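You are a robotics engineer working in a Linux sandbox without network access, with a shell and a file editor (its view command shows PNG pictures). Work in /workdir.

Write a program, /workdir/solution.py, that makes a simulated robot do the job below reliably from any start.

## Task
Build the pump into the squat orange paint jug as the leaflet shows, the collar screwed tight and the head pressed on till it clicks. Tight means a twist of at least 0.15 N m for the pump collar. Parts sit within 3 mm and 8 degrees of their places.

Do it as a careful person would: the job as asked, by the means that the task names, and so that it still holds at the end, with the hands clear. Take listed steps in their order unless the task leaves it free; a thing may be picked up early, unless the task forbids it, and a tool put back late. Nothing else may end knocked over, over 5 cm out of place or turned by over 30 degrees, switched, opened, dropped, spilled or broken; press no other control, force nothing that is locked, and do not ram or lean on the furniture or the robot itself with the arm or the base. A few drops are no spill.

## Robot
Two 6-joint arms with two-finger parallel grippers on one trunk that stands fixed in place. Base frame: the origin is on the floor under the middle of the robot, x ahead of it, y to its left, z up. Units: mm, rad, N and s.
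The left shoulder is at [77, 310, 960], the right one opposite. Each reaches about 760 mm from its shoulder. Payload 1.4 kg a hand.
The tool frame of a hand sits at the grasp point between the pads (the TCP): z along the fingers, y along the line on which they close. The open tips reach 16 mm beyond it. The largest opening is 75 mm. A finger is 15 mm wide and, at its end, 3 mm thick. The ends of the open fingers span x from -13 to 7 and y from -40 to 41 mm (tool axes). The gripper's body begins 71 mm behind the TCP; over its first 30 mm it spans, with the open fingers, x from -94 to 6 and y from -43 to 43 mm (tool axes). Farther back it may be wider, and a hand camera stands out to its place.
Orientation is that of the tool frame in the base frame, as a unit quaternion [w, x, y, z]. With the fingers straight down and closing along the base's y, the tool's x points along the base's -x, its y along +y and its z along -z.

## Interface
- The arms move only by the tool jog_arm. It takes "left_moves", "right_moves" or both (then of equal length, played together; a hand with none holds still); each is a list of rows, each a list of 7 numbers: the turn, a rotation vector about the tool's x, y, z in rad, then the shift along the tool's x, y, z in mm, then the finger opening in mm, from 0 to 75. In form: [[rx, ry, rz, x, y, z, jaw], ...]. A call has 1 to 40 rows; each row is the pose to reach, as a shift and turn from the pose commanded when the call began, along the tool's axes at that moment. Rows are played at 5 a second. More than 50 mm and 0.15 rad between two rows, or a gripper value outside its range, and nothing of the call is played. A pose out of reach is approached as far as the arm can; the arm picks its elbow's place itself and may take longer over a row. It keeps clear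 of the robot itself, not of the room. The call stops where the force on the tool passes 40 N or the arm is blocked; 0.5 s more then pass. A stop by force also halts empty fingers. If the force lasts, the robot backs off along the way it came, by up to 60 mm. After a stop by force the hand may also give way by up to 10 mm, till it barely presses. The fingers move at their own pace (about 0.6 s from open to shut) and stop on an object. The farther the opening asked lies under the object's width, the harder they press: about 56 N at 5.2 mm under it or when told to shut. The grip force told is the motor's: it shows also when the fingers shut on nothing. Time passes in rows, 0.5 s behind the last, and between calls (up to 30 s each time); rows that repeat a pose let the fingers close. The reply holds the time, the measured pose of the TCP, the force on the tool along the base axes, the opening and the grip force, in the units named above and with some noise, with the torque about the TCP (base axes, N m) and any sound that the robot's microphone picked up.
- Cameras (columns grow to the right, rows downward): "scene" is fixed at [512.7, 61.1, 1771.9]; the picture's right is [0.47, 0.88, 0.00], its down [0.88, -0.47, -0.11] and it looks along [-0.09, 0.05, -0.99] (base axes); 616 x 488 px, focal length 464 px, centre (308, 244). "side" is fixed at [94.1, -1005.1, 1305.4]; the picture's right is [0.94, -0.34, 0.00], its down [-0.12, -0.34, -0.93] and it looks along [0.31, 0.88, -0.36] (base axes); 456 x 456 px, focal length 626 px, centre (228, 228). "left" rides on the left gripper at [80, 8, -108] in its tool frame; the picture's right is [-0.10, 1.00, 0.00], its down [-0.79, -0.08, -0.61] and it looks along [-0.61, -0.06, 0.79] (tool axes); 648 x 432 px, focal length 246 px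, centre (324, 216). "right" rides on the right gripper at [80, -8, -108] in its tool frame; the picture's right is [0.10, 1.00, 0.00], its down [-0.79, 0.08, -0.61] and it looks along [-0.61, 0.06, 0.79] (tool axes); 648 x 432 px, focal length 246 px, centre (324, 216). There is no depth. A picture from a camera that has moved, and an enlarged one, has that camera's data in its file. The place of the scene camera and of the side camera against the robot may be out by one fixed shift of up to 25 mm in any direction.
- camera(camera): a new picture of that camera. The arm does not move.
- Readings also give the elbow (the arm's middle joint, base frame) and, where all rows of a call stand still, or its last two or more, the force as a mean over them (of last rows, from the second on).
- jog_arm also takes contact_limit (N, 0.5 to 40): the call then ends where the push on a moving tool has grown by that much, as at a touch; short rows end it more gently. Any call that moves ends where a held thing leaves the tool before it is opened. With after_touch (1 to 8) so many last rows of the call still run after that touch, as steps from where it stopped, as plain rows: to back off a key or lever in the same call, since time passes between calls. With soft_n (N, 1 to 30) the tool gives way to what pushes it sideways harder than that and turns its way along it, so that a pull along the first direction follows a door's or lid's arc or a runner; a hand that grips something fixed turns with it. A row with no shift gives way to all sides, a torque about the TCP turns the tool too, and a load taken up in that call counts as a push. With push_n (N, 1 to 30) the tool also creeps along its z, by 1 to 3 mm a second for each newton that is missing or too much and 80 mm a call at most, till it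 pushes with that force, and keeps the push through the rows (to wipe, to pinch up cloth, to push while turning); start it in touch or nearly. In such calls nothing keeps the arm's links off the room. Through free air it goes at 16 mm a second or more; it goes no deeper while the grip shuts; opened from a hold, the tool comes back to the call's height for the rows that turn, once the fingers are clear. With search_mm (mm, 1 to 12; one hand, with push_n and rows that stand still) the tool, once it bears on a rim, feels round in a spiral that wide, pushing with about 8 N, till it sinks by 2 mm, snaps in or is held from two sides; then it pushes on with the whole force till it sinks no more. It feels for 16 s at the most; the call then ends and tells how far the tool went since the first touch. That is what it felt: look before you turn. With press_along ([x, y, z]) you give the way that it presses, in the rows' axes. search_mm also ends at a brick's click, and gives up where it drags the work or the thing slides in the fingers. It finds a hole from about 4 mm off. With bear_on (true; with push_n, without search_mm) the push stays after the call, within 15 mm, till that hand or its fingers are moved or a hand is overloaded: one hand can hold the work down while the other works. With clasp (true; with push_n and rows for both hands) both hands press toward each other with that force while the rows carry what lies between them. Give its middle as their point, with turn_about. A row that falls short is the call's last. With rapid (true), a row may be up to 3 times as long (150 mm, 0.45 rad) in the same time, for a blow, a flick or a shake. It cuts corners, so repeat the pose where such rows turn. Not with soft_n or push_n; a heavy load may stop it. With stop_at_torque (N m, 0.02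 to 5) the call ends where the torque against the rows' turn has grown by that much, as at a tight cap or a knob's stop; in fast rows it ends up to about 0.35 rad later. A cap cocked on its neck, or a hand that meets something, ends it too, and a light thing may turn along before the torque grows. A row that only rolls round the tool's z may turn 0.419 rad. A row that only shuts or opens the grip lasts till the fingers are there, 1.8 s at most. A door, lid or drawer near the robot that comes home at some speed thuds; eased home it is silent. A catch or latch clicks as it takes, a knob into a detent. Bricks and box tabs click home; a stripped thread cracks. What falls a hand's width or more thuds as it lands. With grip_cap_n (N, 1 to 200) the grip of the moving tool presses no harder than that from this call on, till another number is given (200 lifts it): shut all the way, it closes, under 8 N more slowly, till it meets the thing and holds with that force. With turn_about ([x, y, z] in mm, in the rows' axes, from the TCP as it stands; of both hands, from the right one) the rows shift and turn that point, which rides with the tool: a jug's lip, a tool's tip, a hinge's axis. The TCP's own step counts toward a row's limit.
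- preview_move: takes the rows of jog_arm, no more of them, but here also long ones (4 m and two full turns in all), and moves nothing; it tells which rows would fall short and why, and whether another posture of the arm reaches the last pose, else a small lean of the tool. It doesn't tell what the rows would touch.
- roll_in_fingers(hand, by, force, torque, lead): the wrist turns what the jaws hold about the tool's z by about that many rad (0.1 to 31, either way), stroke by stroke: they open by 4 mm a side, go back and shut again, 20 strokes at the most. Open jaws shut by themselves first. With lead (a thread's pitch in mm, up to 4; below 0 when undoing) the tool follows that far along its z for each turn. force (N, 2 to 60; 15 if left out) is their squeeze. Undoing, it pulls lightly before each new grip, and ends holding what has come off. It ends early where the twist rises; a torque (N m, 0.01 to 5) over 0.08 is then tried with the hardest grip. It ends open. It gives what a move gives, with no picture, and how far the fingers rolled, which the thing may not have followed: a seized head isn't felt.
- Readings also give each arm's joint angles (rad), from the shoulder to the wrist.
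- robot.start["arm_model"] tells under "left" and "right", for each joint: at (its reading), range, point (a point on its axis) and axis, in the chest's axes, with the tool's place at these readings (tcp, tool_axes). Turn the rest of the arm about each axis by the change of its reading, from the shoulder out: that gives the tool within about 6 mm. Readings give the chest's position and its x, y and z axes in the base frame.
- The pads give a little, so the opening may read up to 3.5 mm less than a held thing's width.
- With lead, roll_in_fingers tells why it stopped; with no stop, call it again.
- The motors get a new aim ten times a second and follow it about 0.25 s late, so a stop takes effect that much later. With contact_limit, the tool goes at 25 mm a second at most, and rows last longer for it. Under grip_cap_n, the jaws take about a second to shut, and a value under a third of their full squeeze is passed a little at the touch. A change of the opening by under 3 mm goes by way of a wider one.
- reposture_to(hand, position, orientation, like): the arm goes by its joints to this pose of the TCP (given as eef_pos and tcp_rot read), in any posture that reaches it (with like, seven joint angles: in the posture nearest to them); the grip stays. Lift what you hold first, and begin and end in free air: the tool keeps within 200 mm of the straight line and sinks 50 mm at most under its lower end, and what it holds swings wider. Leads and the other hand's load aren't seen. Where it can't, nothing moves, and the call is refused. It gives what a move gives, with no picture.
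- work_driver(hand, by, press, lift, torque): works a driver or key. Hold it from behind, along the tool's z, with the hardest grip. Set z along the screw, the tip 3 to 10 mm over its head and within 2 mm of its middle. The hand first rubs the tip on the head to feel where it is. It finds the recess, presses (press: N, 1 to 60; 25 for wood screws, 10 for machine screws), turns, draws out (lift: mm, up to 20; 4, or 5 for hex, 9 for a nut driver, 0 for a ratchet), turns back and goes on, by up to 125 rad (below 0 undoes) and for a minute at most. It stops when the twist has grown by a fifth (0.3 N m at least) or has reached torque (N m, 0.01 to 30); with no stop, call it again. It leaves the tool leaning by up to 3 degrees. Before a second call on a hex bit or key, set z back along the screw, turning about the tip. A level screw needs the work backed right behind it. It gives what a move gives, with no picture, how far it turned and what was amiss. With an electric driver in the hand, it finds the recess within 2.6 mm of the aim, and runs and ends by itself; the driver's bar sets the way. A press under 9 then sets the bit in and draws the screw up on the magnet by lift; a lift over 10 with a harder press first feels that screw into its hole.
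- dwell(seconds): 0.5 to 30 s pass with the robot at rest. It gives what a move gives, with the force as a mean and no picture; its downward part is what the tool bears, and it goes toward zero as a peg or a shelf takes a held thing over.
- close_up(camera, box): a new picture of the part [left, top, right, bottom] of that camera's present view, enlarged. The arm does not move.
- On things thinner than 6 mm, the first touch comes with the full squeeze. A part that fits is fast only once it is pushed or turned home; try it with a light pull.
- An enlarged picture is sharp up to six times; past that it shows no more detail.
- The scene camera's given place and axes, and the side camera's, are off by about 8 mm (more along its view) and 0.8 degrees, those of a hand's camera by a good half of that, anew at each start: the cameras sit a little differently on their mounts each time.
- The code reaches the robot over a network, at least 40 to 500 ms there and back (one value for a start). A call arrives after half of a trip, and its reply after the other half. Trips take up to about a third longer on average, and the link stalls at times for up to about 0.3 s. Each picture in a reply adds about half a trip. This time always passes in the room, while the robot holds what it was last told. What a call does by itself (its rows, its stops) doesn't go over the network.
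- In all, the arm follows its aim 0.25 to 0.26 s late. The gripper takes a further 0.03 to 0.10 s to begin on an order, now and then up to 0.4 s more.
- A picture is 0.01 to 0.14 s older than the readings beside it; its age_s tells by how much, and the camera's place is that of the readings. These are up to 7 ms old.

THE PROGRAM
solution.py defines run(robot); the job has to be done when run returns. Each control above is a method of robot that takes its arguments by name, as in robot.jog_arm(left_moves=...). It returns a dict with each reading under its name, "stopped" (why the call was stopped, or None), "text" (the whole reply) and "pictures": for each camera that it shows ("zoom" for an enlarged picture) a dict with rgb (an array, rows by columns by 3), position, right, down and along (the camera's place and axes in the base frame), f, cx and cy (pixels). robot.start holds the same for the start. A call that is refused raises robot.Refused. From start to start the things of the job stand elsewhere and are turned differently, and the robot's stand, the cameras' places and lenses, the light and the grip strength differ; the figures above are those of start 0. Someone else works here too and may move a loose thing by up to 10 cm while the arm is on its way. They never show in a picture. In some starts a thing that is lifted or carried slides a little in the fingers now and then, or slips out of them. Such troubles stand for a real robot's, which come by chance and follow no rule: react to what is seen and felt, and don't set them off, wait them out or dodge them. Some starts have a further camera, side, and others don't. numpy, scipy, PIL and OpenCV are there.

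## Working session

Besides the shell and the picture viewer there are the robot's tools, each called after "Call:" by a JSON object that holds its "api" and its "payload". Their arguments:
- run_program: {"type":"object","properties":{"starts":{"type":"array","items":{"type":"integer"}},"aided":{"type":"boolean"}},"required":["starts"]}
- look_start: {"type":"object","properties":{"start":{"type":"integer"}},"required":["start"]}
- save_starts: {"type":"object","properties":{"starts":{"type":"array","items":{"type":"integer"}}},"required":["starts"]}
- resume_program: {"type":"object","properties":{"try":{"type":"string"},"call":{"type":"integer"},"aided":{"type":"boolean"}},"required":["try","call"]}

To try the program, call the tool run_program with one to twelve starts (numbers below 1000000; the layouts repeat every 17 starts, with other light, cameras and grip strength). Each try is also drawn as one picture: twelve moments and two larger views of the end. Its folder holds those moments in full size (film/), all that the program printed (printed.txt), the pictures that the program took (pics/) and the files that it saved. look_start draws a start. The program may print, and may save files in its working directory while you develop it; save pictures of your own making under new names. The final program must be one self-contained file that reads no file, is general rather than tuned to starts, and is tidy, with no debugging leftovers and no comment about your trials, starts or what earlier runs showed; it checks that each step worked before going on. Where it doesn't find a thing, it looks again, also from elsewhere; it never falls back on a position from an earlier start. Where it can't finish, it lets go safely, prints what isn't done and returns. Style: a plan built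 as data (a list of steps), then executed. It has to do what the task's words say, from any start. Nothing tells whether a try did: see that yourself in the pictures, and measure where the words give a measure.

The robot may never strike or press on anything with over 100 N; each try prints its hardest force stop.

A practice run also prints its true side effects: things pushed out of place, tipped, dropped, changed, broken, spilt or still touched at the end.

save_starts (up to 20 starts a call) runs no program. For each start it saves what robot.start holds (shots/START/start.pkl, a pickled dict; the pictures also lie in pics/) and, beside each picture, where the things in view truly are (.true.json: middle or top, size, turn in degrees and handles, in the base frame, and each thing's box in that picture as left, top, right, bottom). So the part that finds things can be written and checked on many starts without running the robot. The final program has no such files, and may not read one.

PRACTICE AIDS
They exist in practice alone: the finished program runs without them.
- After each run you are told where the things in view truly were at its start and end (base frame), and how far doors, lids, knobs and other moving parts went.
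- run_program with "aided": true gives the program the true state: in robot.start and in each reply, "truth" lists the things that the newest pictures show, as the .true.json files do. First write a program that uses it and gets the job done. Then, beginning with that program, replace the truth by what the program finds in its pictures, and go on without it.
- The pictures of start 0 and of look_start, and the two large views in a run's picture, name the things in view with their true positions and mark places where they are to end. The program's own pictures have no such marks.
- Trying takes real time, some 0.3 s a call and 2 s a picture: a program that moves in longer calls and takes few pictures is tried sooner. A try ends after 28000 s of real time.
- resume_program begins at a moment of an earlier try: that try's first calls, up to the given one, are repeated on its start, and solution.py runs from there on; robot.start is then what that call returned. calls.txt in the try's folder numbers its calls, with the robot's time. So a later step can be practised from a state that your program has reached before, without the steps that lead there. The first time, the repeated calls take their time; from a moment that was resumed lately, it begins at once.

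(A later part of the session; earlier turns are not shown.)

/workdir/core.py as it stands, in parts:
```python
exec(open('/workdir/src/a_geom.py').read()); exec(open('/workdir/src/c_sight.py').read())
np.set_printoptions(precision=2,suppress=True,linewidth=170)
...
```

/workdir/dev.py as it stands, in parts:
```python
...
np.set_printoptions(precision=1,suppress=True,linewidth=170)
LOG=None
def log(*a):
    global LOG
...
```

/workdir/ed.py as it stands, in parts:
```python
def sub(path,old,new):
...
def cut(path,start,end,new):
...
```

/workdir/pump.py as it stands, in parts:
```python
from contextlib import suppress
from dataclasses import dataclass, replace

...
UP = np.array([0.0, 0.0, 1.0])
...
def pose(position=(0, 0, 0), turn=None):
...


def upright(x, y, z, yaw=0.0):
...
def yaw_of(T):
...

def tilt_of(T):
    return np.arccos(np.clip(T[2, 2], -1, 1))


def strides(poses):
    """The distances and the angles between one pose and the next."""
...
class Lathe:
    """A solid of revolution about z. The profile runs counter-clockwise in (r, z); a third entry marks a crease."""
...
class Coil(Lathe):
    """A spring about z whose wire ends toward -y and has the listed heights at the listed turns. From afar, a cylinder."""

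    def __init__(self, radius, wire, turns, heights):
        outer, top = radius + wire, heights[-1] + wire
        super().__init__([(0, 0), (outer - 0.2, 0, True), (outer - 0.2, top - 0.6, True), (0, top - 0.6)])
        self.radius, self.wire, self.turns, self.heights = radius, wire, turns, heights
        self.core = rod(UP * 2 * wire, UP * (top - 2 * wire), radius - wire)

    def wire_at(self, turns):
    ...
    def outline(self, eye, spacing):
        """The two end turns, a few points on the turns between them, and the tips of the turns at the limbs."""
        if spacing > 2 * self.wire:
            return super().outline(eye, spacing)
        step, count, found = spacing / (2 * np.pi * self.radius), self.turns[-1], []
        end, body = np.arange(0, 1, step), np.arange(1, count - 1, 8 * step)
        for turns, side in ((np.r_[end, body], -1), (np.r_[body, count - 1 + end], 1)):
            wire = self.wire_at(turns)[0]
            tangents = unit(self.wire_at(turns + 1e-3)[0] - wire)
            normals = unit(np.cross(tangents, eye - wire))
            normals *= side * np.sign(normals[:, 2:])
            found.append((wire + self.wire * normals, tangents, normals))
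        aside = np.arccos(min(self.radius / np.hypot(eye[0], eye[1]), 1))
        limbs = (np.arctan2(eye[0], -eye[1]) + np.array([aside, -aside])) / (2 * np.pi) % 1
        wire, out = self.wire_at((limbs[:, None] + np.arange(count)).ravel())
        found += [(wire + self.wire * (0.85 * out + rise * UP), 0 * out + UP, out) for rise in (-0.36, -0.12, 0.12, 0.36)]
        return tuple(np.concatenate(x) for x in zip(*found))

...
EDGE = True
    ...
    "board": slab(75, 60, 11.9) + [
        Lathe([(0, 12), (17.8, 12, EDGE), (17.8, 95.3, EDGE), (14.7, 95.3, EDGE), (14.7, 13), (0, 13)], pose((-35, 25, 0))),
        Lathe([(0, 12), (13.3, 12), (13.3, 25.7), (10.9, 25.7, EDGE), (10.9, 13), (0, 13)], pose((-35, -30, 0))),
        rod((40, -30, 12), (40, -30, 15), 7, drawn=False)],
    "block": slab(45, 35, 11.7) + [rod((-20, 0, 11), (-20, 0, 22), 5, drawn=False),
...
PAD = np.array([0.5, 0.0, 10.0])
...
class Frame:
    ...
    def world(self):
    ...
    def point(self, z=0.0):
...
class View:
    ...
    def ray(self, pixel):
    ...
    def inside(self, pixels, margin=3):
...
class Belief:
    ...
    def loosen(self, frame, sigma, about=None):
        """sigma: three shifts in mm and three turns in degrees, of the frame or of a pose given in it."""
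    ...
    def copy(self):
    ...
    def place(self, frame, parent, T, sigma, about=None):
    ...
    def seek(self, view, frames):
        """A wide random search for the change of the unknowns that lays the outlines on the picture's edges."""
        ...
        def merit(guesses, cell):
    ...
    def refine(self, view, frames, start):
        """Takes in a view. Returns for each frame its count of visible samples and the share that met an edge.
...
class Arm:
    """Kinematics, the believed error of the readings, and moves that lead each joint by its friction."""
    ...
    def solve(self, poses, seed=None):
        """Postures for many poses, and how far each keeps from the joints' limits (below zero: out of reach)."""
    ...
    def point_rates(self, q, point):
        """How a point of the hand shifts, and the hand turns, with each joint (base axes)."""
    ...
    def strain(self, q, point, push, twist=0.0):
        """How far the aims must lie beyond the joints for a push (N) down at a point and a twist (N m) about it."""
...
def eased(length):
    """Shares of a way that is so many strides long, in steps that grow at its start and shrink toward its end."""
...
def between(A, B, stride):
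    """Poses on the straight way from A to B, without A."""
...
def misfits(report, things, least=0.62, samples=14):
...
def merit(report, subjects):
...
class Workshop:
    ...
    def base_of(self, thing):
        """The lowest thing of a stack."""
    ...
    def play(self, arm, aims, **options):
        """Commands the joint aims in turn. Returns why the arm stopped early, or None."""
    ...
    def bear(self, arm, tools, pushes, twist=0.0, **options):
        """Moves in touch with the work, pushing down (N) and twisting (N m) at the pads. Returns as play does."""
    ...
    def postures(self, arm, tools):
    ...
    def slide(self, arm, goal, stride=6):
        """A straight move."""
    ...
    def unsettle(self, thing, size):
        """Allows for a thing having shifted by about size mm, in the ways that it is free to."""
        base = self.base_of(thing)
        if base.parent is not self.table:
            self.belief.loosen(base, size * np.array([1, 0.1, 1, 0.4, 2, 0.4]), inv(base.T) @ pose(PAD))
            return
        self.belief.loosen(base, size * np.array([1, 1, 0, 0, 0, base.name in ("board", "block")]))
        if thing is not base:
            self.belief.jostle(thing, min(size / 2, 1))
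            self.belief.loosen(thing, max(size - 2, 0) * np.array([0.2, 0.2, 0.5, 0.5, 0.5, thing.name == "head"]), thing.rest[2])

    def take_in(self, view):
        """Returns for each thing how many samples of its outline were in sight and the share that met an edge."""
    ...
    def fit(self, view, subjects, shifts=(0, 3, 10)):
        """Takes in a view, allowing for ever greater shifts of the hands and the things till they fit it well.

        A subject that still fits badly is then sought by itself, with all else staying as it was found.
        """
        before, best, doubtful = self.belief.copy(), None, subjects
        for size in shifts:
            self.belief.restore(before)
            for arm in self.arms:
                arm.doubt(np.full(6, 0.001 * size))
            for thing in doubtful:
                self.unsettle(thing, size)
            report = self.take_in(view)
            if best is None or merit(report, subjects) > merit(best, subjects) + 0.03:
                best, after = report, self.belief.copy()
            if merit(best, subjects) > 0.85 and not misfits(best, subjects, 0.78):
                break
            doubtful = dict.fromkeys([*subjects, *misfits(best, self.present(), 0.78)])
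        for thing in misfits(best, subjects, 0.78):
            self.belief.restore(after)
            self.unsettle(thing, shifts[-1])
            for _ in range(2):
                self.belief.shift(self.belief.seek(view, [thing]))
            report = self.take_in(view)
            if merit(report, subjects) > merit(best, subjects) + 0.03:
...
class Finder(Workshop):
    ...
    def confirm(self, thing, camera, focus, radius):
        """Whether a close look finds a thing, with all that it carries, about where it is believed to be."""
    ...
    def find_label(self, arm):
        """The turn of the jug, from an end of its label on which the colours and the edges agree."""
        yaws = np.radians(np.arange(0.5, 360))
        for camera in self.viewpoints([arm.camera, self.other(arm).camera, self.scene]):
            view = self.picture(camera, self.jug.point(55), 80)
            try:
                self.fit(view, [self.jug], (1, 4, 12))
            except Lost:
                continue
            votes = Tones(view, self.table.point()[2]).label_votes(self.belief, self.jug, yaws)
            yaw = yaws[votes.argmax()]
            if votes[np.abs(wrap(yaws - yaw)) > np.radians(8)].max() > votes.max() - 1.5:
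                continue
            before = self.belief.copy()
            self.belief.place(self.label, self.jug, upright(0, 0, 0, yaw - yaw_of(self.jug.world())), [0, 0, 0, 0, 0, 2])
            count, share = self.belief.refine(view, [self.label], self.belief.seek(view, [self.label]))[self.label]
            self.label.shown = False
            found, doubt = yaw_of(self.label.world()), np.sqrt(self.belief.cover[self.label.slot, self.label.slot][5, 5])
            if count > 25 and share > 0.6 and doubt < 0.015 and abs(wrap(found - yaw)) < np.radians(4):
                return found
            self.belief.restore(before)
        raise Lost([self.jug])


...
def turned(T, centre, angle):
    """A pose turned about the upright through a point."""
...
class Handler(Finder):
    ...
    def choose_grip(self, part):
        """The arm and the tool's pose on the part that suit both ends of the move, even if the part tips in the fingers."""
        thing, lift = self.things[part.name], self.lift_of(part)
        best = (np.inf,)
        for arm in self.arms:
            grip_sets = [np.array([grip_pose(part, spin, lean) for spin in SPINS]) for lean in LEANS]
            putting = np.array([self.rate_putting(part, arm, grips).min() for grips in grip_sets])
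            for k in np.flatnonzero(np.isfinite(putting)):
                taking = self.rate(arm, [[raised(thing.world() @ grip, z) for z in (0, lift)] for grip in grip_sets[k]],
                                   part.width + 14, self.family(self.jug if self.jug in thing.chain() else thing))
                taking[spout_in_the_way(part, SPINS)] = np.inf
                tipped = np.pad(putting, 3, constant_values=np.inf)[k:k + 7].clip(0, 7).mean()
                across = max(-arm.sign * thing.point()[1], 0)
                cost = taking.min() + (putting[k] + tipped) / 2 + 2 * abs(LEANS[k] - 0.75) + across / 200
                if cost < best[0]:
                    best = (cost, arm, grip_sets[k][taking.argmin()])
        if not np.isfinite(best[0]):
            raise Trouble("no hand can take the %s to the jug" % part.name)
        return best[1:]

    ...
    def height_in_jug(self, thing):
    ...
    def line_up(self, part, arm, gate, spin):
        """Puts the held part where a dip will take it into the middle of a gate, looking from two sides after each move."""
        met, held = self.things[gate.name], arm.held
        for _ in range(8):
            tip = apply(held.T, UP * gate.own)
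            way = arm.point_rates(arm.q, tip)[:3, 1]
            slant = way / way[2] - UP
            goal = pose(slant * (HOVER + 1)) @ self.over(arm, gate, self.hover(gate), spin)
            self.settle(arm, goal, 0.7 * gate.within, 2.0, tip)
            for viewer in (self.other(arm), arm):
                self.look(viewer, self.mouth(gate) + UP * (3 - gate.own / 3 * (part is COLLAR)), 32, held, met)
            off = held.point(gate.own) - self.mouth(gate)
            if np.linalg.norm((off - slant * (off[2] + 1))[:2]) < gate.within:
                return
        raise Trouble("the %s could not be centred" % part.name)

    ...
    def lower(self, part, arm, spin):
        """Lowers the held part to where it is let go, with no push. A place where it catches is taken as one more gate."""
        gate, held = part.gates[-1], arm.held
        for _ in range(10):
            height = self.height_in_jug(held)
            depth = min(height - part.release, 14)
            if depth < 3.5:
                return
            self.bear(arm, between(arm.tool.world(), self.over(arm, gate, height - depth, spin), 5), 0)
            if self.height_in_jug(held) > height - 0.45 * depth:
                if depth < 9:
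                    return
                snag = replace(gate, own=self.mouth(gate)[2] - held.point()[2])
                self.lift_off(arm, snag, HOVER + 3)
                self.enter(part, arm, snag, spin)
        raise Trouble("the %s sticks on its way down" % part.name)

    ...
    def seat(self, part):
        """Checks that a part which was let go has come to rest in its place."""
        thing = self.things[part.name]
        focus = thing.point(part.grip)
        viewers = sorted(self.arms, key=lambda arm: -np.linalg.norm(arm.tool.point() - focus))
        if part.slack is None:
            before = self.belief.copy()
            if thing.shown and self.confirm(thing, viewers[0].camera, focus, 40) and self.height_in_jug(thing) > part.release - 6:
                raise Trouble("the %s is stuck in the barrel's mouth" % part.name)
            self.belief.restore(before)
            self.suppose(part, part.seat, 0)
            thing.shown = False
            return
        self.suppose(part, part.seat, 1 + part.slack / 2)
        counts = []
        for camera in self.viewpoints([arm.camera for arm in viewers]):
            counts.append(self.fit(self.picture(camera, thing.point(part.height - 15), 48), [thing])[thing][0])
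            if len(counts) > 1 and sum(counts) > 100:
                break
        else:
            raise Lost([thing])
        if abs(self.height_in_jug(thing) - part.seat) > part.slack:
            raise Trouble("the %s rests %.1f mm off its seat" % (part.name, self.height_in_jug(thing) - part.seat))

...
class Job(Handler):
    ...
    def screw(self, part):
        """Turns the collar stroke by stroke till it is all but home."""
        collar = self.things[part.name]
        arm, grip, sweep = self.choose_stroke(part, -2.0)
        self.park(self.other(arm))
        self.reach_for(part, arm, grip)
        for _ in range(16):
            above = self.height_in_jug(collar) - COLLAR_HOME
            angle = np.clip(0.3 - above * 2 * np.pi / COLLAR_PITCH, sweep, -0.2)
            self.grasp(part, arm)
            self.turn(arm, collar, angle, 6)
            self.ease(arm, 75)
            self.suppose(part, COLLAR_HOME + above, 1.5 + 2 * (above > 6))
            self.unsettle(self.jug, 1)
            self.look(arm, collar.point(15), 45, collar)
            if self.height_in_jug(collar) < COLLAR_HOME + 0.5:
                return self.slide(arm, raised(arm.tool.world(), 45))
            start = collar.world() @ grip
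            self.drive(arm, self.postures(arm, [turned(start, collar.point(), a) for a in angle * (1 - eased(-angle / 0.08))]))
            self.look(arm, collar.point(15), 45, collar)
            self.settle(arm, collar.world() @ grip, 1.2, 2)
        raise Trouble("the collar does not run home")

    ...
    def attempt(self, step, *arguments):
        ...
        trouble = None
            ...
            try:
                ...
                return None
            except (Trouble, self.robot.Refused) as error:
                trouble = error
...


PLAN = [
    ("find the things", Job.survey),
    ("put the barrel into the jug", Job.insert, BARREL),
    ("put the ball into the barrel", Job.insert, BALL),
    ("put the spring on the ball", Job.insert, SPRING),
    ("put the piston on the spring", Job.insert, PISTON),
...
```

```bash
cd /workdir; cat src/c_sight.py src/d_arm.py
```

```text
# ---------------------------------------------------------------- what is believed about the room

SWELL = 0.15


class Frame:
    """A rigid thing or a camera, placed against its parent."""

    def __init__(self, name, parent, T, solids=()):
        self.name, self.parent, self.T, self.solids = name, parent, T, list(solids)
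        self.slot = None
        self.shown = True
        self.rest = None

    def world(self):
        return self.T if self.parent is None else self.parent.world() @ self.T

    def chain(self):
        return [self] + ([] if self.parent is None else self.parent.chain())

    def present(self):
        return all(link.shown for link in self.chain())

    def point(self, z=0.0):
        return apply(self.world(), UP * z)


class View:
    """A picture together with the frame of the camera that took it."""

    def __init__(self, camera, picture):
        self.camera = camera
        self.rgb = np.asarray(picture["rgb"], np.float32)
        self.f = picture["f"]
        self.centre = np.array([picture["cx"], picture["cy"]]) - 0.5
        self.size = np.array(self.rgb.shape[1::-1])
        self.smooth = cv2.GaussianBlur(self.rgb, (0, 0), 0.8)
        self.maps = {}

    def project(self, points):
        local = apply(inv(self.camera.world()), points)
        return self.f * local[..., :2] / np.maximum(local[..., 2:], 1.0) + self.centre, local[..., 2]

    def ray(self, pixel):
        return self.camera.world()[:3, :3] @ np.r_[(np.asarray(pixel) - self.centre) / self.f, 1.0]

    def on_level(self, pixel, z):
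        eye, way = self.camera.point(), self.ray(pixel)
        return eye + way * (z - eye[2]) / min(way[2], -1e-3)

    def inside(self, pixels, margin=3):
        return ((pixels > margin) & (pixels < self.size - 1 - margin)).all(-1)

    def edge_map(self, cell):
        """Evidence for an edge in each cell of so many pixels, for eight directions of its normal."""
        if cell not in self.maps:
            smoothing = 1.0 + cell / 5
            image = cv2.GaussianBlur(self.rgb, (0, 0), smoothing)
            gx, gy = (cv2.Scharr(image, -1, dx, 1 - dx, scale=1 / 32) for dx in (1, 0))
            xx, xy, yy = (cv2.transform(a * b, np.ones((1, 3))) for a, b in ((gx, gx), (gx, gy), (gy, gy)))
            power, norm = (xx + yy) / (xx + yy + (5.0 / smoothing) ** 2), np.sqrt((xx - yy) ** 2 + 4 * xy * xy) + 1e-6
            cosine, sine, layers = (xx - yy) / (2 * norm), xy / norm, []
            for angle in np.arange(8, dtype=np.float32) * np.float32(np.pi / 4):
                layer = power * np.square(np.square(0.5 + cosine * np.cos(angle) + sine * np.sin(angle)))
                layer = cv2.resize(layer, tuple(-(-self.size // cell)), interpolation=cv2.INTER_AREA)
                layers.append(cv2.GaussianBlur(layer, (0, 0), 1.2))
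            self.maps[cell] = np.array(layers) - 0.7 * np.mean(layers, 0)
        return self.maps[cell]

    def edges_near(self, pixels, normals, span):
        """Offsets and strengths of the best few edges along each normal."""
        steps = np.arange(-span - 1, span + 1.01, 0.5 if span < 8 else 1.0)
        along = np.c_[-normals[:, 1], normals[:, 0]]
        profile = 0
        for side in (-1.5, 0.0, 1.5):
            at = ((pixels + side * along)[:, None] + steps[None, :, None] * normals[:, None]).astype(np.float32)
            profile = profile + cv2.remap(self.smooth, at[..., 0], at[..., 1], cv2.INTER_CUBIC,
                                          borderMode=cv2.BORDER_REPLICATE) / 3
        pitch = steps[1] - steps[0]
        slope = np.linalg.norm(np.gradient(profile, pitch, axis=1), axis=2)
        before, here, after = slope[:, :-2], slope[:, 1:-1], slope[:, 2:]
        peaks = np.where((here >= before) & (here > after), here, 0)
        offsets = steps[1:-1] + pitch * 0.5 * (before - after) / np.minimum(before - 2 * here + after, -1e-6)
        best = np.argsort(-peaks, axis=1)[:, :4]
        strength = np.take_along_axis(peaks, best, 1)
        return np.where(strength > 0, np.take_along_axis(offsets, best, 1), 0), strength


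class Belief:
    """All frames with their joint uncertainty; pictures refine it by matching the outlines of the known shapes."""

    def __init__(self):
        self.frames = []
        self.cover = np.zeros((0, 0))
        self.random = np.random.default_rng(0)

    def add(self, name, parent, T, solids=(), sigma=None):
        frame = Frame(name, parent, T, solids)
        self.frames.append(frame)
        if sigma is not None:
            frame.slot = slice(len(self.cover), len(self.cover) + 6)
            self.cover = np.pad(self.cover, (0, 6))
            self.loosen(frame, sigma)
        return frame

    def loosen(self, frame, sigma, about=None):
        """sigma: three shifts in mm and three turns in degrees, of the frame or of a pose given in it."""
        root = np.diag(np.array(sigma) * [1, 1, 1, *[np.pi / 180] * 3] + 1e-6)
        if about is not None:
            root = np.kron(np.eye(2), about[:3, :3]) @ root
            root[:3] += np.cross(about[:3, 3], root[3:].T).T
        self.cover[frame.slot, frame.slot] += root @ root.T

    def carry(self, frame, matrix):
        self.cover[frame.slot, :] = matrix @ self.cover[frame.slot, :]
        self.cover[:, frame.slot] = self.cover[:, frame.slot] @ matrix.T

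    def root(self):
        sizes, ways = np.linalg.eigh(self.cover)
        return ways * np.sqrt(sizes.clip(0) + 1e-10)

    def copy(self):
        return [(frame.T, frame.parent, frame.shown, frame.rest) for frame in self.frames], self.cover.copy()

    def restore(self, copy):
        for frame, state in zip(self.frames, copy[0]):
            frame.T, frame.parent, frame.shown, frame.rest = state
        self.cover = copy[1].copy()

    def place(self, frame, parent, T, sigma, about=None):
        frame.parent, frame.T, frame.shown, frame.rest = parent, T, True, (T, np.array(sigma), about)
        self.cover[frame.slot, :] = self.cover[:, frame.slot] = 0
        self.loosen(frame, sigma, about)

    def jostle(self, frame, share):
        """Shakes a frame within the play that it was placed with: a share of what was learned since is lost."""
        T, sigma, about = frame.rest
        keep = np.r_[np.full(5, np.sqrt(1 - share ** 2)), 1]
        frame.T = T @ nudge(keep * twist_of(inv(T) @ frame.T))
        self.carry(frame, np.diag(keep))
        self.loosen(frame, share * sigma, about)

    def shift(self, delta):
        for frame in self.frames:
            if frame.slot is not None:
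                frame.T = frame.T @ nudge(delta[frame.slot])

    def rates(self, frame, points, ways):
        """How far points that ride on the frame move along the given ways, for a change of each unknown."""
        J = np.zeros((len(points), len(self.cover)))
        for link in frame.chain():
            if link.slot is not None:
                W = link.world()
                J[:, link.slot] = np.c_[ways @ W[:3, :3], np.cross(points - W[:3, 3], ways) @ W[:3, :3]]
        return J

    def tie(self, frame, camera, sigma):
        """Takes in that the camera sees the frame's origin in the believed direction, within sigma mm."""
        points = np.tile(frame.point(), (2, 1))
        across = swing(UP, unit(frame.point() - camera.point())).T[:2]
        J = self.rates(frame, points, across) - self.rates(camera, points, across)
        self.cover = self.cover - self.cover @ J.T @ np.linalg.solve(J @ self.cover @ J.T + sigma ** 2 * np.eye(2), J @ self.cover)

    def in_sight(self, view, points):
        """Which of the points lie in the picture with nothing known in front of them."""
        pixels, depth = view.project(points)
        keep = view.inside(pixels) & (depth > 15)
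        for frame in self.frames:
            if not frame.solids or not frame.present():
                continue
            back = inv(frame.world())
            eye, local = apply(back, view.camera.point()), apply(back, points)
            for solid in frame.solids:
                near = keep & passes_within(eye, local, solid.centre, solid.reach)
                if near.any():
                    keep[near] = ~solid.hides(eye, local[near])
        return keep

    def outline(self, view, frames, gap=4.0):
        """The visible outline samples of the frames in a view."""
        eye = view.camera.point()
        found = []
        for index, frame in enumerate(frames):
            W = frame.world()
            for solid in frame.solids:
                pixel, depth = view.project(apply(W, solid.centre))
                if not solid.drawn or depth < 15:
                    continue
                if not view.inside(pixel, -2.5 * solid.reach * view.f / depth):
                    continue
                spacing = max(gap * depth / view.f, 0.4)
                points, tangents, normals = solid.outline(apply(inv(W), eye), spacing)
                ones = np.ones(len(points))
                found.append((apply(W, points), tangents @ W[:3, :3].T, normals @ W[:3, :3].T,
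                              index * ones.astype(int), spacing * ones))
        if not found:
            return None
        points, tangents, normals, owner, spacing = (np.concatenate(x) for x in zip(*found))
        pixels, depth = view.project(points)
        keep = self.in_sight(view, points + 0.2 * normals)
        if keep.sum() < 3:
            return None
        across = unit(view.project(points + 0.05 * tangents)[0] - pixels)[:, ::-1] * [1, -1]
        outward = ((view.project(points + 0.05 * normals)[0] - pixels) * across).sum(1) / 0.05
        samples = dict(points=points, pixels=pixels, normals=across, outward=outward, owner=owner, spacing=spacing,
                       scale=view.f / depth)
        return {key: value[keep] for key, value in samples.items()}

    def pixel_rates(self, view, frames, samples, directions):
        """How far each sample moves along a direction of the picture, for a change of each unknown."""
        W = view.camera.world()
        slant = (samples["pixels"] - view.centre) / view.f
        ways = (np.c_[directions, -(directions * slant).sum(1)] * samples["scale"][:, None]) @ W[:3, :3].T
        J = -self.rates(view.camera, samples["points"], ways)
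        for index in np.unique(samples["owner"]):
            mine = samples["owner"] == index
            J[mine] += self.rates(frames[index], samples["points"][mine], ways[mine])
        return J

    def seek(self, view, frames):
        """A wide random search for the change of the unknowns that lays the outlines on the picture's edges."""
        samples = self.outline(view, frames, 5.0)
        if samples is None:
            return np.zeros(len(self.cover))
        crowd = np.bincount(samples["owner"])[samples["owner"]]
        pick = self.random.random(len(crowd)) < 260 * crowd ** -0.5 / (crowd ** -0.5).sum()
        samples = {key: value[pick] for key, value in samples.items()}
        count = pick.sum()
        J = np.concatenate([self.pixel_rates(view, frames, samples, np.tile(d, (count, 1))) for d in np.eye(2)])
        root = self.root()
        _, sizes, basis = np.linalg.svd(J @ root / np.sqrt(count), full_matrices=False)
        basis, sizes = basis[sizes > 0.7], sizes[sizes > 0.7]
        if len(sizes) == 0 or sizes[0] < 1.5:
            return np.zeros(len(self.cover))
        moves = (J @ root @ basis.T).astype(np.float32)
        layer = np.round(np.arctan2(samples["normals"][:, 1], samples["normals"][:, 0]) * 8 / np.pi).astype(int) % 8
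        home = samples["pixels"].T.ravel().astype(np.float32)

        def merit(guesses, cell):
            at = np.rint(home + guesses.astype(np.float32) @ moves.T).astype(np.int32)
            u, v = np.clip(at[:, :count], 0, view.size[0] - 1), np.clip(at[:, count:], 0, view.size[1] - 1)
            seen = (u == at[:, :count]) & (v == at[:, count:])
            met = view.edge_map(cell)[layer, v // cell, u // cell] * seen
            return met.mean(1) * (1.5 + 1.25 * cell) - 0.006 * (guesses ** 2).sum(1)

        guesses = self.random.normal(size=(5000, len(sizes))) * np.clip(sizes / 8, 0.3, 1.2)
        guesses[0] = 0
        for cell, kept in ((4, 150), (4, 80), (2, 60), (2, 40), (2, 30), (1, 20), (1, 10), (1, 5)):
            order = np.argsort(-merit(guesses, cell))
            best = guesses[order[:kept]]
            jumps = self.random.normal(size=(1500, len(sizes))) * np.minimum(1.25 * cell / sizes, 0.6)
            jumps *= self.random.random(jumps.shape) < max(0.35, 2 / len(sizes))
            guesses = np.concatenate([best, best[self.random.integers(kept, size=len(jumps))] + jumps])
        return root @ basis.T @ best[0]

    def match(self, view, frames, width):
        """Linear equations that pull the outlines onto the edges within about width pixels of them."""
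        samples = self.outline(view, frames)
        if samples is None:
            return None
        samples["J"] = self.pixel_rates(view, frames, samples, samples["normals"])
        samples["offsets"], strength = view.edges_near(samples["pixels"], samples["normals"], np.ceil(2.5 * width + 1))
        samples["trust"] = strength ** 2 / (strength ** 2 + 3.0 ** 2) * (strength / strength.max(1)[:, None].clip(1e-3)) ** 0.5
        samples["noise"] = 0.6 ** 2 + (0.12 * samples["scale"]) ** 2 * np.maximum(8 / samples["spacing"], 1)
        return samples

    @staticmethod
    def weigh(samples, moved, width):
        width = np.maximum(width, 0.12 * samples["scale"])[:, None]
        odds = samples["trust"] * np.exp(-0.5 * ((samples["offsets"] - moved[:, None]) / width) ** 2)
        total = odds.sum(1)
        return (odds * samples["offsets"]).sum(1) / (total + 1e-9), total / (total + 0.25)

    def refine(self, view, frames, start):
        """Takes in a view. Returns for each frame its count of visible samples and the share that met an edge.

        Light and shade make things look a little stouter or slimmer, so each outline may also swell as a whole.
        """
        size = len(self.cover)
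        root = self.root()
        self.shift(start)
        done = np.linalg.solve(root, start)
        for width in (3.0, 2.0, 1.4, 1.0):
            samples = self.match(view, frames, width)
            if samples is None:
                return {frame: (0, 0.0) for frame in frames}
            mine = samples["owner"][:, None] == np.arange(len(frames))
            A = np.c_[samples["J"] @ root, mine * SWELL * samples["outward"][:, None]]
            step = np.zeros(A.shape[1])
            for _ in range(4):
                target, met = self.weigh(samples, A @ step, width)
                weighted = A.T * met / samples["noise"]
                stiffness = np.eye(len(step)) + weighted @ A
                step = np.linalg.solve(stiffness, weighted @ target - np.pad(done, (0, len(frames))))
            self.shift(root @ step[:size])
            done += step[:size]
        cover = root @ np.linalg.inv(stiffness)[:size, :size] @ root.T
        self.cover = (cover + cover.T) / 2
        return {frame: (own.sum(), met @ own / (0.8 * max(own.sum(), 1))) for frame, own in zip(frames, mine.T)}
# ---------------------------------------------------------------- an arm

class Friction:
    """How far the joints come to rest behind their aims, learned on the way.

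    The unknowns are a centre and a half width for each joint, and the shift and turn by which the commanded pose
    differs from the program's account of it.
    """

    JUMP = np.array([2.3, 7.0, 5.0, 6.5, 3.5, 3.5]) / 1000
    HALF = np.array([2.2, 13.0, 5.0, 7.0, 5.0, 5.0]) / 1000

    def __init__(self):
        self.mean = np.r_[np.zeros(6), self.HALF, np.zeros(6)]
        self.cover = np.diag(np.r_[0.5 * self.JUMP, 0.5 * self.JUMP, np.zeros(6)] ** 2)
        self.stuck = np.zeros(6)
        self.origin = np.zeros(3)

    def restart(self, origin, shift, turn):
        self.origin, self.mean[12:], self.cover[12:, :], self.cover[:, 12:] = origin, 0, 0, 0
        self.cover[12:, 12:] = np.diag(np.repeat([shift, turn], 3) ** 2)

    def rates(self, way, kinematics):
        T, J, _ = kinematics
        lever = np.eye(6)
        lever[:3, 3:] = np.cross(T[:3, 3] - self.origin, np.eye(3))
        return np.c_[np.eye(6), np.diag(way), np.linalg.solve(J, lever)]

    def lead(self, way, kinematics):
        return self.rates(way, kinematics) @ self.mean

    def drift(self, travel):
        """Friction and sag change with the posture."""
        keep = np.r_[np.full(12, np.exp(-0.4 * travel - 0.004)), np.ones(6)]
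        usual = np.r_[np.zeros(6), self.HALF, self.mean[12:]]
        self.mean = usual + keep * (self.mean - usual)
        fresh = np.r_[0.5 * self.JUMP, 0.4 * self.JUMP, np.zeros(6)] ** 2 * (1 - keep ** 2)
        self.cover = self.cover * np.outer(keep, keep) + np.diag(fresh + np.r_[[0] * 12, [0.1 * travel] * 3, [0] * 3])

    def learn(self, way, lead, kinematics):
        """way is zero for the joints that did not slide."""
        rates = self.rates(way, kinematics)[way != 0]
        miss = lead[way != 0] - rates @ self.mean
        spread = rates @ self.cover @ rates.T + np.diag((0.35 * self.JUMP[way != 0]) ** 2)
        spread += np.diag(np.maximum(miss ** 2 / 6 - np.diag(spread), 0))
        gain = self.cover @ rates.T @ np.linalg.inv(spread)
        self.mean = self.mean + gain @ miss
        self.cover = self.cover - gain @ spread @ gain.T


class Arm:
    """Kinematics, the believed error of the readings, and moves that lead each joint by its friction."""

    JOINTS = [0, 1, 3, 4, 5, 6]
    OFFSETS = 0.025
    STIFFNESS = np.array([80.0, 80.0, 80.0, 10.0, 10.0, 10.0])
    EASY = np.array([0.0, 0.6, 1.3, 0.7, np.pi / 2, 0.0])

    def __init__(self, robot, side, belief):
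        self.side, self.sign, self.belief = side, 1 if side == "left" else -1, belief
        model = robot.start["arm_model"][side]
        chest = pose(robot.start["chest position"], squared(np.transpose(robot.start["chest axes"])))
        self.zero, self.range = np.array(model["at"])[self.JOINTS], np.array(model["range"])[self.JOINTS]
        self.points = apply(chest, np.array(model["point"])[self.JOINTS])
        self.axes = unit(np.array(model["axis"])[self.JOINTS]) @ chest[:3, :3].T
        self.home = chest @ pose(model["tcp"], squared(np.transpose(model["tool_axes"])))
        self.screws = np.zeros((6, 4, 4))
        for screw, axis, point in zip(self.screws, self.axes, self.points):
            screw[:3, :3], screw[:3, 3] = np.cross(np.eye(3), axis), np.cross(point, axis)
        self.friction = Friction()
        self.jaw = 75.0
        self.held, self.hold_width = None, 0.0
        self.read = belief.add(side + " reading", None, np.eye(4))
        self.tool = belief.add(side + " hand", self.read, np.eye(4), PALM, [0] * 6)
        self.camera = belief.add(side, self.tool, camera_mount(self.sign), sigma=[2.5, 2.5, 5.5, 0.35, 0.35, 0.35])
        self.fingers = [belief.add(side + " finger", self.tool, np.eye(4), finger(sign)) for sign in (1, -1)]
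        self.q = None
        self.take(robot.start)
        self.doubt(np.full(6, self.OFFSETS))
        self.aim = self.q
        self.friction.restart(self.read.point(), 1.5, 0.007)

    def kinematics(self, q):
        """The tool's pose, its shift and turn with each joint (base axes) and the joints' places, for any postures."""
        angles = np.asarray(q) - self.zero
        T = np.broadcast_to(np.eye(4), angles.shape[:-1] + (4, 4))
        axes, points = [], []
        for k, screw in enumerate(self.screws):
            axes.append(T[..., :3, :3] @ self.axes[k])
            points.append(T[..., :3, :3] @ self.points[k] + T[..., :3, 3])
            angle = angles[..., k, None, None]
            T = T @ (np.eye(4) + np.sin(angle) * screw + (1 - np.cos(angle)) * screw @ screw)
        T = T @ self.home
        axes, points = np.stack(axes, -2), np.stack(points, -2)
        return T, np.concatenate([np.cross(axes, T[..., None, :3, 3] - points), axes], -1).swapaxes(-1, -2), points

    def forward(self, q):
        return self.kinematics(q)[0]

    def solve(self, poses, seed=None):
        """Postures for many poses, and how far each keeps from the joints' limits (below zero: out of reach)."""
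        poses = np.reshape(poses, (-1, 4, 4))
        q = np.tile(self.EASY if seed is None else seed, (len(poses), 1))
        if seed is None:
            q[:, 0] = self.bearing(poses[:, :3, 3]) * self.axes[0, 2]
        scale = np.array([1, 1, 1, 200, 200, 200])
        for _ in range(25):
            T, J, _ = self.kinematics(q)
            turn = Rotation.from_matrix(poses[:, :3, :3] @ T[:, :3, :3].swapaxes(1, 2)).as_rotvec()
            miss, J = np.c_[poses[:, :3, 3] - T[:, :3, 3], turn] * scale, J * scale[:, None]
            if np.abs(miss).max() < 0.002:
                break
            step = np.linalg.solve(J.swapaxes(1, 2) @ J + 20 * np.eye(6), J.swapaxes(1, 2) @ miss[..., None])[..., 0]
            q = q + step / np.maximum(np.abs(step).max(1, keepdims=True) / 0.4, 1)
            q = np.clip(q, self.range[:, 0] - 0.2, self.range[:, 1] + 0.2)
        margin = np.minimum(q - self.range[:, 0], self.range[:, 1] - q) - [0, 0, 0.3, 0, 0.15, 0]
        return q, np.where(np.abs(miss).max(1) < 0.3, margin.min(1), -1.0)

    def bearing(self, points):
        away = np.asarray(points) - self.points[0]
        return np.arctan2(away[..., 1], away[..., 0])

    def own_rates(self, q):
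        """How the tool shifts and turns with each joint, along its own axes."""
        T, J, _ = self.kinematics(q)
        return np.kron(np.eye(2), T[:3, :3].T) @ J

    def doubt(self, joint_sigmas):
        rates = self.own_rates(self.q) * joint_sigmas
        self.belief.cover[self.tool.slot, self.tool.slot] += rates @ rates.T

    def posture(self):
        """The posture that the arm is believed truly to have."""
        return self.solve(self.tool.world(), self.q)[0][0]

    def offsets(self):
        return self.posture() - self.q

    def spheres(self, postures, opening=None):
        """Centres, for each posture, and radii of spheres that cover the arm, its hand and its load."""
        hand = hand_spheres(max(self.width, self.jaw) if opening is None else opening)
        if self.held is not None:
            skin = apply(self.held.T, np.concatenate([solid.skin() for solid in self.held.solids]))
            hand = np.r_[hand, np.c_[skin, np.ones(len(skin))]]
        tools, _, joints = self.kinematics(np.reshape(postures, (-1, 6)))
        links = np.concatenate([np.linspace(joints[:, k], joints[:, k + 1], 6, axis=1) for k in (1, 2)], 1)
        centres = hand[:, :3] @ tools[:, :3, :3].swapaxes(1, 2) + tools[:, None, :3, 3]
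        return np.concatenate([centres, links], 1), np.r_[hand[:, 3], np.full(links.shape[1], 60.0)]

    def take(self, reply):
        """Takes in new readings. The hand's error is carried along as an error of the joints."""
        before = self.q
        w, x, y, z = reply[self.side + "_tcp_rot"]
        self.read.T = pose(reply[self.side + "_eef_pos"], Rotation.from_quat([x, y, z, w]).as_matrix())
        self.angles = np.array(reply[self.side + "_joint angles"])[self.JOINTS]
        self.q = self.solve(self.read.T, self.angles)[0][0]
        self.width = reply[self.side + "_gripper_width"]
        self.force = np.array(reply[self.side + "_contact_force"])
        self.torque = np.array(reply[self.side + "_torque"])
        for frame, sign in zip(self.fingers, (1, -1)):
            frame.T = pose((0, sign * self.width / 2, 0))
        if before is not None:
            was = self.own_rates(before)
            blame = was.T @ np.linalg.inv(was @ was.T + np.diag(np.repeat([1.5, 0.003], 3) / self.OFFSETS) ** 2)
            change = np.eye(6) + (self.own_rates(self.q) - was) @ blame
            self.tool.T = nudge(change @ twist_of(self.tool.T))
            self.belief.carry(self.tool, change)
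            travel = np.abs(self.q - before)
            self.doubt(np.minimum(0.5 * travel, 0.002) + 0.01 * np.minimum(travel + travel[1:4].max(), 1.2))

    def paced(self, aims):
        """The aims, with more between them where a step would be too long for a row."""
        aims = np.r_[[self.aim], aims]
        shifts, turns = strides(self.forward(aims))
        counts = np.maximum(shifts / 42, turns / 0.125).astype(int) + 1
        return np.concatenate([np.linspace(a, b, count + 1)[1:] for a, b, count in zip(aims, aims[1:], counts)])

    def rows(self, aims):
        """Rows for jog_arm that lead the commanded pose through the given joint aims."""
        steps = inv(self.forward(self.aim)) @ self.forward(np.asarray(aims))
        return [[*map(float, rotvec(T)), *map(float, T[:3, 3]), float(self.jaw)] for T in steps]

    def learn(self, way):
        """Learns from where the joints that slid came to rest, and mends the account of the commanded pose."""
        friction = self.friction
        friction.learn(way, self.aim - self.q, self.kinematics(self.q))
        error = pose(friction.origin) @ nudge(-friction.mean[12:]) @ pose(-friction.origin)
        self.aim = self.solve(error @ self.forward(self.aim), self.aim)[0][0]
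        friction.mean[12:] = 0

    def limited(self, aims):
        return np.clip(aims, self.range[:, 0] + 0.005, self.range[:, 1] - 0.005)

    def led(self, posture, way):
        """The aim that leaves the joints at a posture when they slide the given way."""
        return posture + self.friction.lead(way, self.kinematics(posture))

    def point_rates(self, q, point):
        """How a point of the hand shifts, and the hand turns, with each joint (base axes)."""
        T, J, _ = self.kinematics(q)
        return np.r_[J[:3] + np.cross(J[3:].T, T[:3, :3] @ point).T, J[3:]]

    def strain(self, q, point, push, twist=0.0):
        """How far the aims must lie beyond the joints for a push (N) down at a point and a twist (N m) about it."""
        return self.point_rates(q, point).T @ [0, 0, -push / 1000, 0, 0, twist] / self.STIFFNESS

    def aims_along(self, postures):
        """Joint aims that bring the readings through the postures, and the way each joint slides at the end."""
        steps = np.diff(np.r_[[self.q], postures], axis=0)
        aims, way = [], np.zeros(6)
        for k, posture in enumerate(postures):
            ahead = steps[k:k + 4].sum(0)
            way = np.where(np.abs(ahead) > 0.25 * Friction.JUMP, np.sign(ahead), way)
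            if k == 0:
                aims.append(self.led(self.q, 0.8 * way))
            aims.append(self.led(posture, way))
        run = (np.abs(steps) * np.cumprod((steps * way > 0)[::-1], axis=0)[::-1]).sum(0)
        return self.limited(aims), way * (run > Friction.JUMP)

    def best_slip(self, miss, point, tolerances):
        """Joints move in jumps. Returns the joint steps that are likely to leave the least of a small miss."""
        J, miss = self.point_rates(self.q, point) / tolerances[:, None], miss / tolerances
        best = (np.inf, None)
        for used in (np.arange(1, 64)[:, None] >> np.arange(6)) % 2:
            A = J * used
            step = np.linalg.solve(A.T @ A + 1e2 * np.eye(6), A.T @ miss)
            step = np.sign(step) * np.maximum(np.abs(step), Friction.JUMP) * used
            cost = ((miss - J @ step) ** 2).sum() + ((0.4 * Friction.JUMP * A) ** 2).sum()
            if cost < best[0]:
                best = (cost, step)
        return best[1]
```

```bash
cd /workdir; rm -rf src_old4; cp -r src src_old4; python3 - <<'E'
import ast,re
src=open('/workdir/pump.py').read()
t=ast.parse(src)
names=[n.name for n in ast.walk(t) if isinstance(n,(ast.FunctionDef,ast.ClassDef))]
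for n in t.body:
    if isinstance(n,ast.Assign):
        for x in ast.walk(n.targets[0]):
            if isinstance(x,ast.Name): names.append(x.id)
for n in sorted(set(names)):
    c=len(re.findall(r'\b'+n+r'\b',src))
    if c<2: print('unused',n)
print([ (i+1,len(l)) for i,l in enumerate(src.splitlines()) if len(l)>120])
E
grep -n "\.ray(\|on_level\|twist=\|, twist\|tries=\|stride=\|\*\*options\|\.force\b" pump.py; python3 -m pyflakes pump.py 2>&1 | head
```

```text
unused on_level
unused tilt_of
[(170, 123), (197, 122), (336, 124), (552, 131), (653, 127), (1207, 130), (1445, 121), (1448, 121), (1550, 124), (1688, 124), (1743, 123), (1808, 130), (1890, 127)]
437:    def on_level(self, pixel, z):
438:        eye, way = self.camera.point(), self.ray(pixel)
849:        self.force = np.array(reply[self.side + "_contact_force"])
894:    def strain(self, q, point, push, twist=0.0):
896:        return self.point_rates(q, point).T @ [0, 0, -push / 1000, 0, 0, twist] / self.STIFFNESS
1041:    def play(self, arm, aims, **options):
1046:            reply = self.robot.jog_arm(**{arm.side + "_moves": arm.rows(part)}, **options)
1073:    def bear(self, arm, tools, pushes, twist=0.0, **options):
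1078:        aims += [arm.strain(q, PAD, push, twist) for q, push in zip([arm.q, *postures], [pushes[0], *pushes])]
1079:        return self.play(arm, np.r_[aims, aims[-1:]], **options)
1081:    def drive(self, arm, postures, **options):
1084:        stop = self.play(arm, np.r_[aims, aims[-1:]], **options)
1095:    def slide(self, arm, goal, stride=6):
1099:    def settle(self, arm, goal, level=1.0, height=2.0, point=PAD, tries=8):
1178:    def jaws(self, arm, opening, **options):
1180:        self.play(arm, [arm.aim] * 2, **options)
python3.13: No module named pyflakes
```

```bash
cd /workdir; python3 - <<'E'
from ed import *
sub('a_geom.py','from contextlib import suppress\n','''"""Builds the pump into the paint jug.

The outlines of the known shapes are matched to the pictures, which keeps one estimate of where the things, the hands
and the cameras truly are. One hand works while the other looks on. PLAN, at the end, lists the steps.
"""

from contextlib import suppress
''')
sub('a_geom.py','''def tilt_of(T):
    return np.arccos(np.clip(T[2, 2], -1, 1))


''','')
sub('a_geom.py','''"""A spring about z whose wire ends toward -y and has the listed heights at the listed turns. From afar, a cylinder."""''','''"""A spring about z whose wire ends toward -y and has the given heights at the given turns; from afar a cylinder."""''')
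sub('a_geom.py','''        found += [(wire + self.wire * (0.85 * out + rise * UP), 0 * out + UP, out) for rise in (-0.36, -0.12, 0.12, 0.36)]
''','''        for rise in (-0.36, -0.12, 0.12, 0.36):
            found.append((wire + self.wire * (0.85 * out + rise * UP), 0 * out + UP, out))
''')
sub('b_parts.py','''        Lathe([(0, 12), (17.8, 12, EDGE), (17.8, 95.3, EDGE), (14.7, 95.3, EDGE), (14.7, 13), (0, 13)], pose((-35, 25, 0))),
''','''        Lathe([(0, 12), (17.8, 12, EDGE), (17.8, 95.3, EDGE), (14.7, 95.3, EDGE), (14.7, 13), (0, 13)],
              pose((-35, 25, 0))),
''')
cut('c_sight.py','    def ray(self, pixel):','    def inside(','')
sub('c_sight.py','''        self.cover = self.cover - self.cover @ J.T @ np.linalg.solve(J @ self.cover @ J.T + sigma ** 2 * np.eye(2), J @ self.cover)
''','''        link = J @ self.cover
        self.cover = self.cover - link.T @ np.linalg.solve(link @ J.T + sigma ** 2 * np.eye(2), link)
''')
sub('c_sight.py','''        samples["trust"] = strength ** 2 / (strength ** 2 + 3.0 ** 2) * (strength / strength.max(1)[:, None].clip(1e-3)) ** 0.5
''','''        rank = strength / strength.max(1)[:, None].clip(1e-3)
        samples["trust"] = strength ** 2 / (strength ** 2 + 3.0 ** 2) * rank ** 0.5
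''')
sub('d_arm.py','''        self.force = np.array(reply[self.side + "_contact_force"])
''','')
sub('d_arm.py','''    def strain(self, q, point, push, twist=0.0):
        """How far the aims must lie beyond the joints for a push (N) down at a point and a twist (N m) about it."""
        return self.point_rates(q, point).T @ [0, 0, -push / 1000, 0, 0, twist] / self.STIFFNESS
''','''    def strain(self, q, push):
        """How far the aims must lie beyond the joints for a push (N) down at the pads."""
        return self.point_rates(q, PAD)[2] * -push / 1000 / self.STIFFNESS
''')
sub('e_shop.py','''    def bear(self, arm, tools, pushes, twist=0.0, **options):
        """Moves in touch with the work, pushing down (N) and twisting (N m) at the pads. Returns as play does."""''','''    def bear(self, arm, tools, pushes):
        """Moves in touch with the work, pushing down (N) at the pads. Returns as play does."""''')
sub('e_shop.py','''arm.strain(q, PAD, push, twist)''','''arm.strain(q, push)''')
sub('e_shop.py','''        return self.play(arm, np.r_[aims, aims[-1:]], **options)

    def drive(self, arm, postures, **options):''','''        return self.play(arm, np.r_[aims, aims[-1:]])

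    def drive(self, arm, postures):''')
sub('e_shop.py','''stop = self.play(arm, np.r_[aims, aims[-1:]], **options)''','''stop = self.play(arm, np.r_[aims, aims[-1:]])''')
sub('e_shop.py','''    def slide(self, arm, goal, stride=6):
        """A straight move."""
        self.drive(arm, self.postures(arm, between(arm.tool.world(), goal, stride)))''','''    def slide(self, arm, goal):
        """A straight move."""
        self.drive(arm, self.postures(arm, between(arm.tool.world(), goal, 6)))''')
sub('e_shop.py','''            self.belief.loosen(thing, max(size - 2, 0) * np.array([0.2, 0.2, 0.5, 0.5, 0.5, thing.name == "head"]), thing.rest[2])
''','''            beyond_play = max(size - 2, 0) * np.array([0.2, 0.2, 0.5, 0.5, 0.5, thing.name == "head"])
            self.belief.loosen(thing, beyond_play, thing.rest[2])
''')
sub('e_shop.py','''        A subject that still fits badly is then sought by itself, with all else staying as it was found.
''','''        A subject that still fits badly is then sought by itself, with all else staying as it was found. Unless it is
        held, it may be anywhere by now, so only a good fit is believed.
''')
sub('e_shop.py','''            report = self.take_in(view)
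            if merit(report, subjects) > merit(best, subjects) + 0.03:
                best, after = report, self.belief.copy()
        astray''','''            report = self.take_in(view)
            believable = self.base_of(thing).parent is not self.table or not misfits(report, [thing], 0.78)
            if believable and merit(report, subjects) > merit(best, subjects) + 0.03:
                best, after = report, self.belief.copy()
        astray''')
sub('f_find.py','''            self.belief.place(self.label, self.jug, upright(0, 0, 0, yaw - yaw_of(self.jug.world())), [0, 0, 0, 0, 0, 2])
            count, share = self.belief.refine(view, [self.label], self.belief.seek(view, [self.label]))[self.label]
            self.label.shown = False
            found, doubt = yaw_of(self.label.world()), np.sqrt(self.belief.cover[self.label.slot, self.label.slot][5, 5])
''','''            self.belief.place(label, self.jug, upright(0, 0, 0, yaw - yaw_of(self.jug.world())), [0, 0, 0, 0, 0, 2])
            count, share = self.belief.refine(view, [label], self.belief.seek(view, [label]))[label]
            label.shown = False
            found, doubt = yaw_of(label.world()), np.sqrt(self.belief.cover[label.slot, label.slot][5, 5])
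''')
sub('f_find.py','''        yaws = np.radians(np.arange(0.5, 360))
''','''        label, yaws = self.label, np.radians(np.arange(0.5, 360))
''')
sub('g_job.py','''"""The arm and the tool's pose on the part that suit both ends of the move, even if the part tips in the fingers."""''','''"""The arm and its grip on the part that suit both ends of the move, even if the part tips in the fingers."""''')
sub('g_job.py','''"""Lowers the held part to where it is let go, with no push. A place where it catches is taken as one more gate."""''','''"""Lowers the held part to where it is let go, with no push. A place where it catches is one more gate."""''')
sub('g_job.py','''"""Puts the held part where a dip will take it into the middle of a gate, looking from two sides after each move."""''','''"""Puts the held part where a dip takes it into a gate's middle, looking from two sides after each move."""''')
sub('g_job.py','''            if thing.shown and self.confirm(thing, viewers[0].camera, focus, 40) and self.height_in_jug(thing) > part.release - 6:
''','''            seen = thing.shown and self.confirm(thing, viewers[0].camera, focus, 40)
            if seen and self.height_in_jug(thing) > part.release - 6:
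''')
sub('g_job.py','''            start = collar.world() @ grip
            self.drive(arm, self.postures(arm, [turned(start, collar.point(), a) for a in angle * (1 - eased(-angle / 0.08))]))
''','''            way_back = angle * (1 - eased(-angle / 0.08))
            self.drive(arm, self.postures(arm, [turned(collar.world() @ grip, collar.point(), a) for a in way_back]))
''')
sub('g_job.py','except (Trouble, self.robot.Refused) as error:','except (Trouble, self.robot.Refused, np.linalg.LinAlgError) as error:')
sub('dev.py','LOG=None\ndef log','''def tilt_of(T): return np.arccos(np.clip(T[2,2],-1,1))
_take=Arm.take
def take(s,reply): _take(s,reply); s.force=np.array(reply[s.side+'_contact_force'])
Arm.take=take
LOG=None
def log''')
E
python3 build.py; python3 -c "
print([ (i+1,len(l)) for i,l in enumerate(open('pump.py').read().splitlines()) if len(l)>120])"; python3 -c "import pump"; cat dry.py | head -40
```

```text
[]
# kinematic dry run: belief == truth, ideal arm. Finds planning dead ends.
import os
os.environ['OMP_NUM_THREADS']=os.environ['OPENBLAS_NUM_THREADS']='1'
import sys,pickle,json,time,collections
sys.path.insert(0,'/workdir')
from pump import *
import pump
np.set_printoptions(precision=1,suppress=True,linewidth=170)
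Friction.lead=lambda s,w,k: np.zeros(6)
Arm.learn=lambda s,w: None
Arm.strain=lambda s,*a: np.zeros(6)
class Dummy:
    class Refused(Exception): pass
    def __init__(s,n): s.start=pickle.load(open('/workdir/shots/%d/start.pkl'%n,'rb'))
def truth(n):
    t={}
    for f in sorted(os.listdir('/workdir/shots/%d/pics'%n)):
        if f.endswith('.true.json'):
            for x in json.load(open('/workdir/shots/%d/pics/'%n+f))['things']: t[x['name'].split()[-1]]=x
    return t
RAD=dict(jug=53,board=85,block=58,collar=25,ring=12)
def layout(seed):
    R=np.random.default_rng(seed); n=seed%17; t={}
    for m in (n,n+17): t.update(truth(m))
    for k,c,off,dy in (('board','barrel',(35,-25,0),0),('block','head',(-6,0,0),-90)):
        if k not in t: y=t[c]['yaw']+dy; t[k]=dict(centre=np.array(t[c]['centre'])+rot(UP*np.radians(y))@off,yaw=y)
    L={k:np.r_[np.array(t[k]['centre'][:2])+R.normal(0,3,2),np.radians(t[k]['yaw']+R.normal(0,2))] for k in RAD}
    moved=''
    if R.random()<.5:
        k=R.choice(list(RAD))
        for _ in range(100):
            a=R.uniform(0,7); p=L[k][:2]+R.uniform(40,100)*np.array([np.cos(a),np.sin(a)])
            if 375<p[0]-RAD[k]*.8 and p[0]+RAD[k]*.8<665 and -390<p[1]<300 and all(np.linalg.norm(p-L[o][:2])>RAD[k]+RAD[o]+12 for o in RAD if o!=k):
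                L[k][:2]=p; L[k][2]+=R.normal(0,.2); moved=k; break
    if R.random()<.35:
        a=R.normal(0,.25) if n!=4 else R.uniform(0,.9); c=L['jug'][:2].copy(); d=R.normal(0,15,2)
        for k in L: L[k][:2]=c+d+rot(UP*a)[:2,:2]@(L[k][:2]-c); L[k][2]+=a
        L['turn']=np.r_[np.degrees(a),0]; L[moved+'+turn']=np.r_[L[moved][:2] if moved else L['jug'][:2]]; moved+='+turn'
    return n,L,moved
class Dry(Job):
```

```bash
cd /workdir; timeout 300 python3 dry.py 0 3 2>&1 | tail -5
```

```text
                           ~~~~~~~~~~~~^^^^^^^^^^^^^^^^^^^^^^^^^^^^^^^^^^^^^^^^^^^
  File "/workdir/pump.py", line 1193, in picture
    return View(camera, self.robot.close_up(camera=camera.name, box=window)["pictures"]["zoom"])
                        ^^^^^^^^^^^^^^^^^^^
AttributeError: 'Dummy' object has no attribute 'close_up'
```

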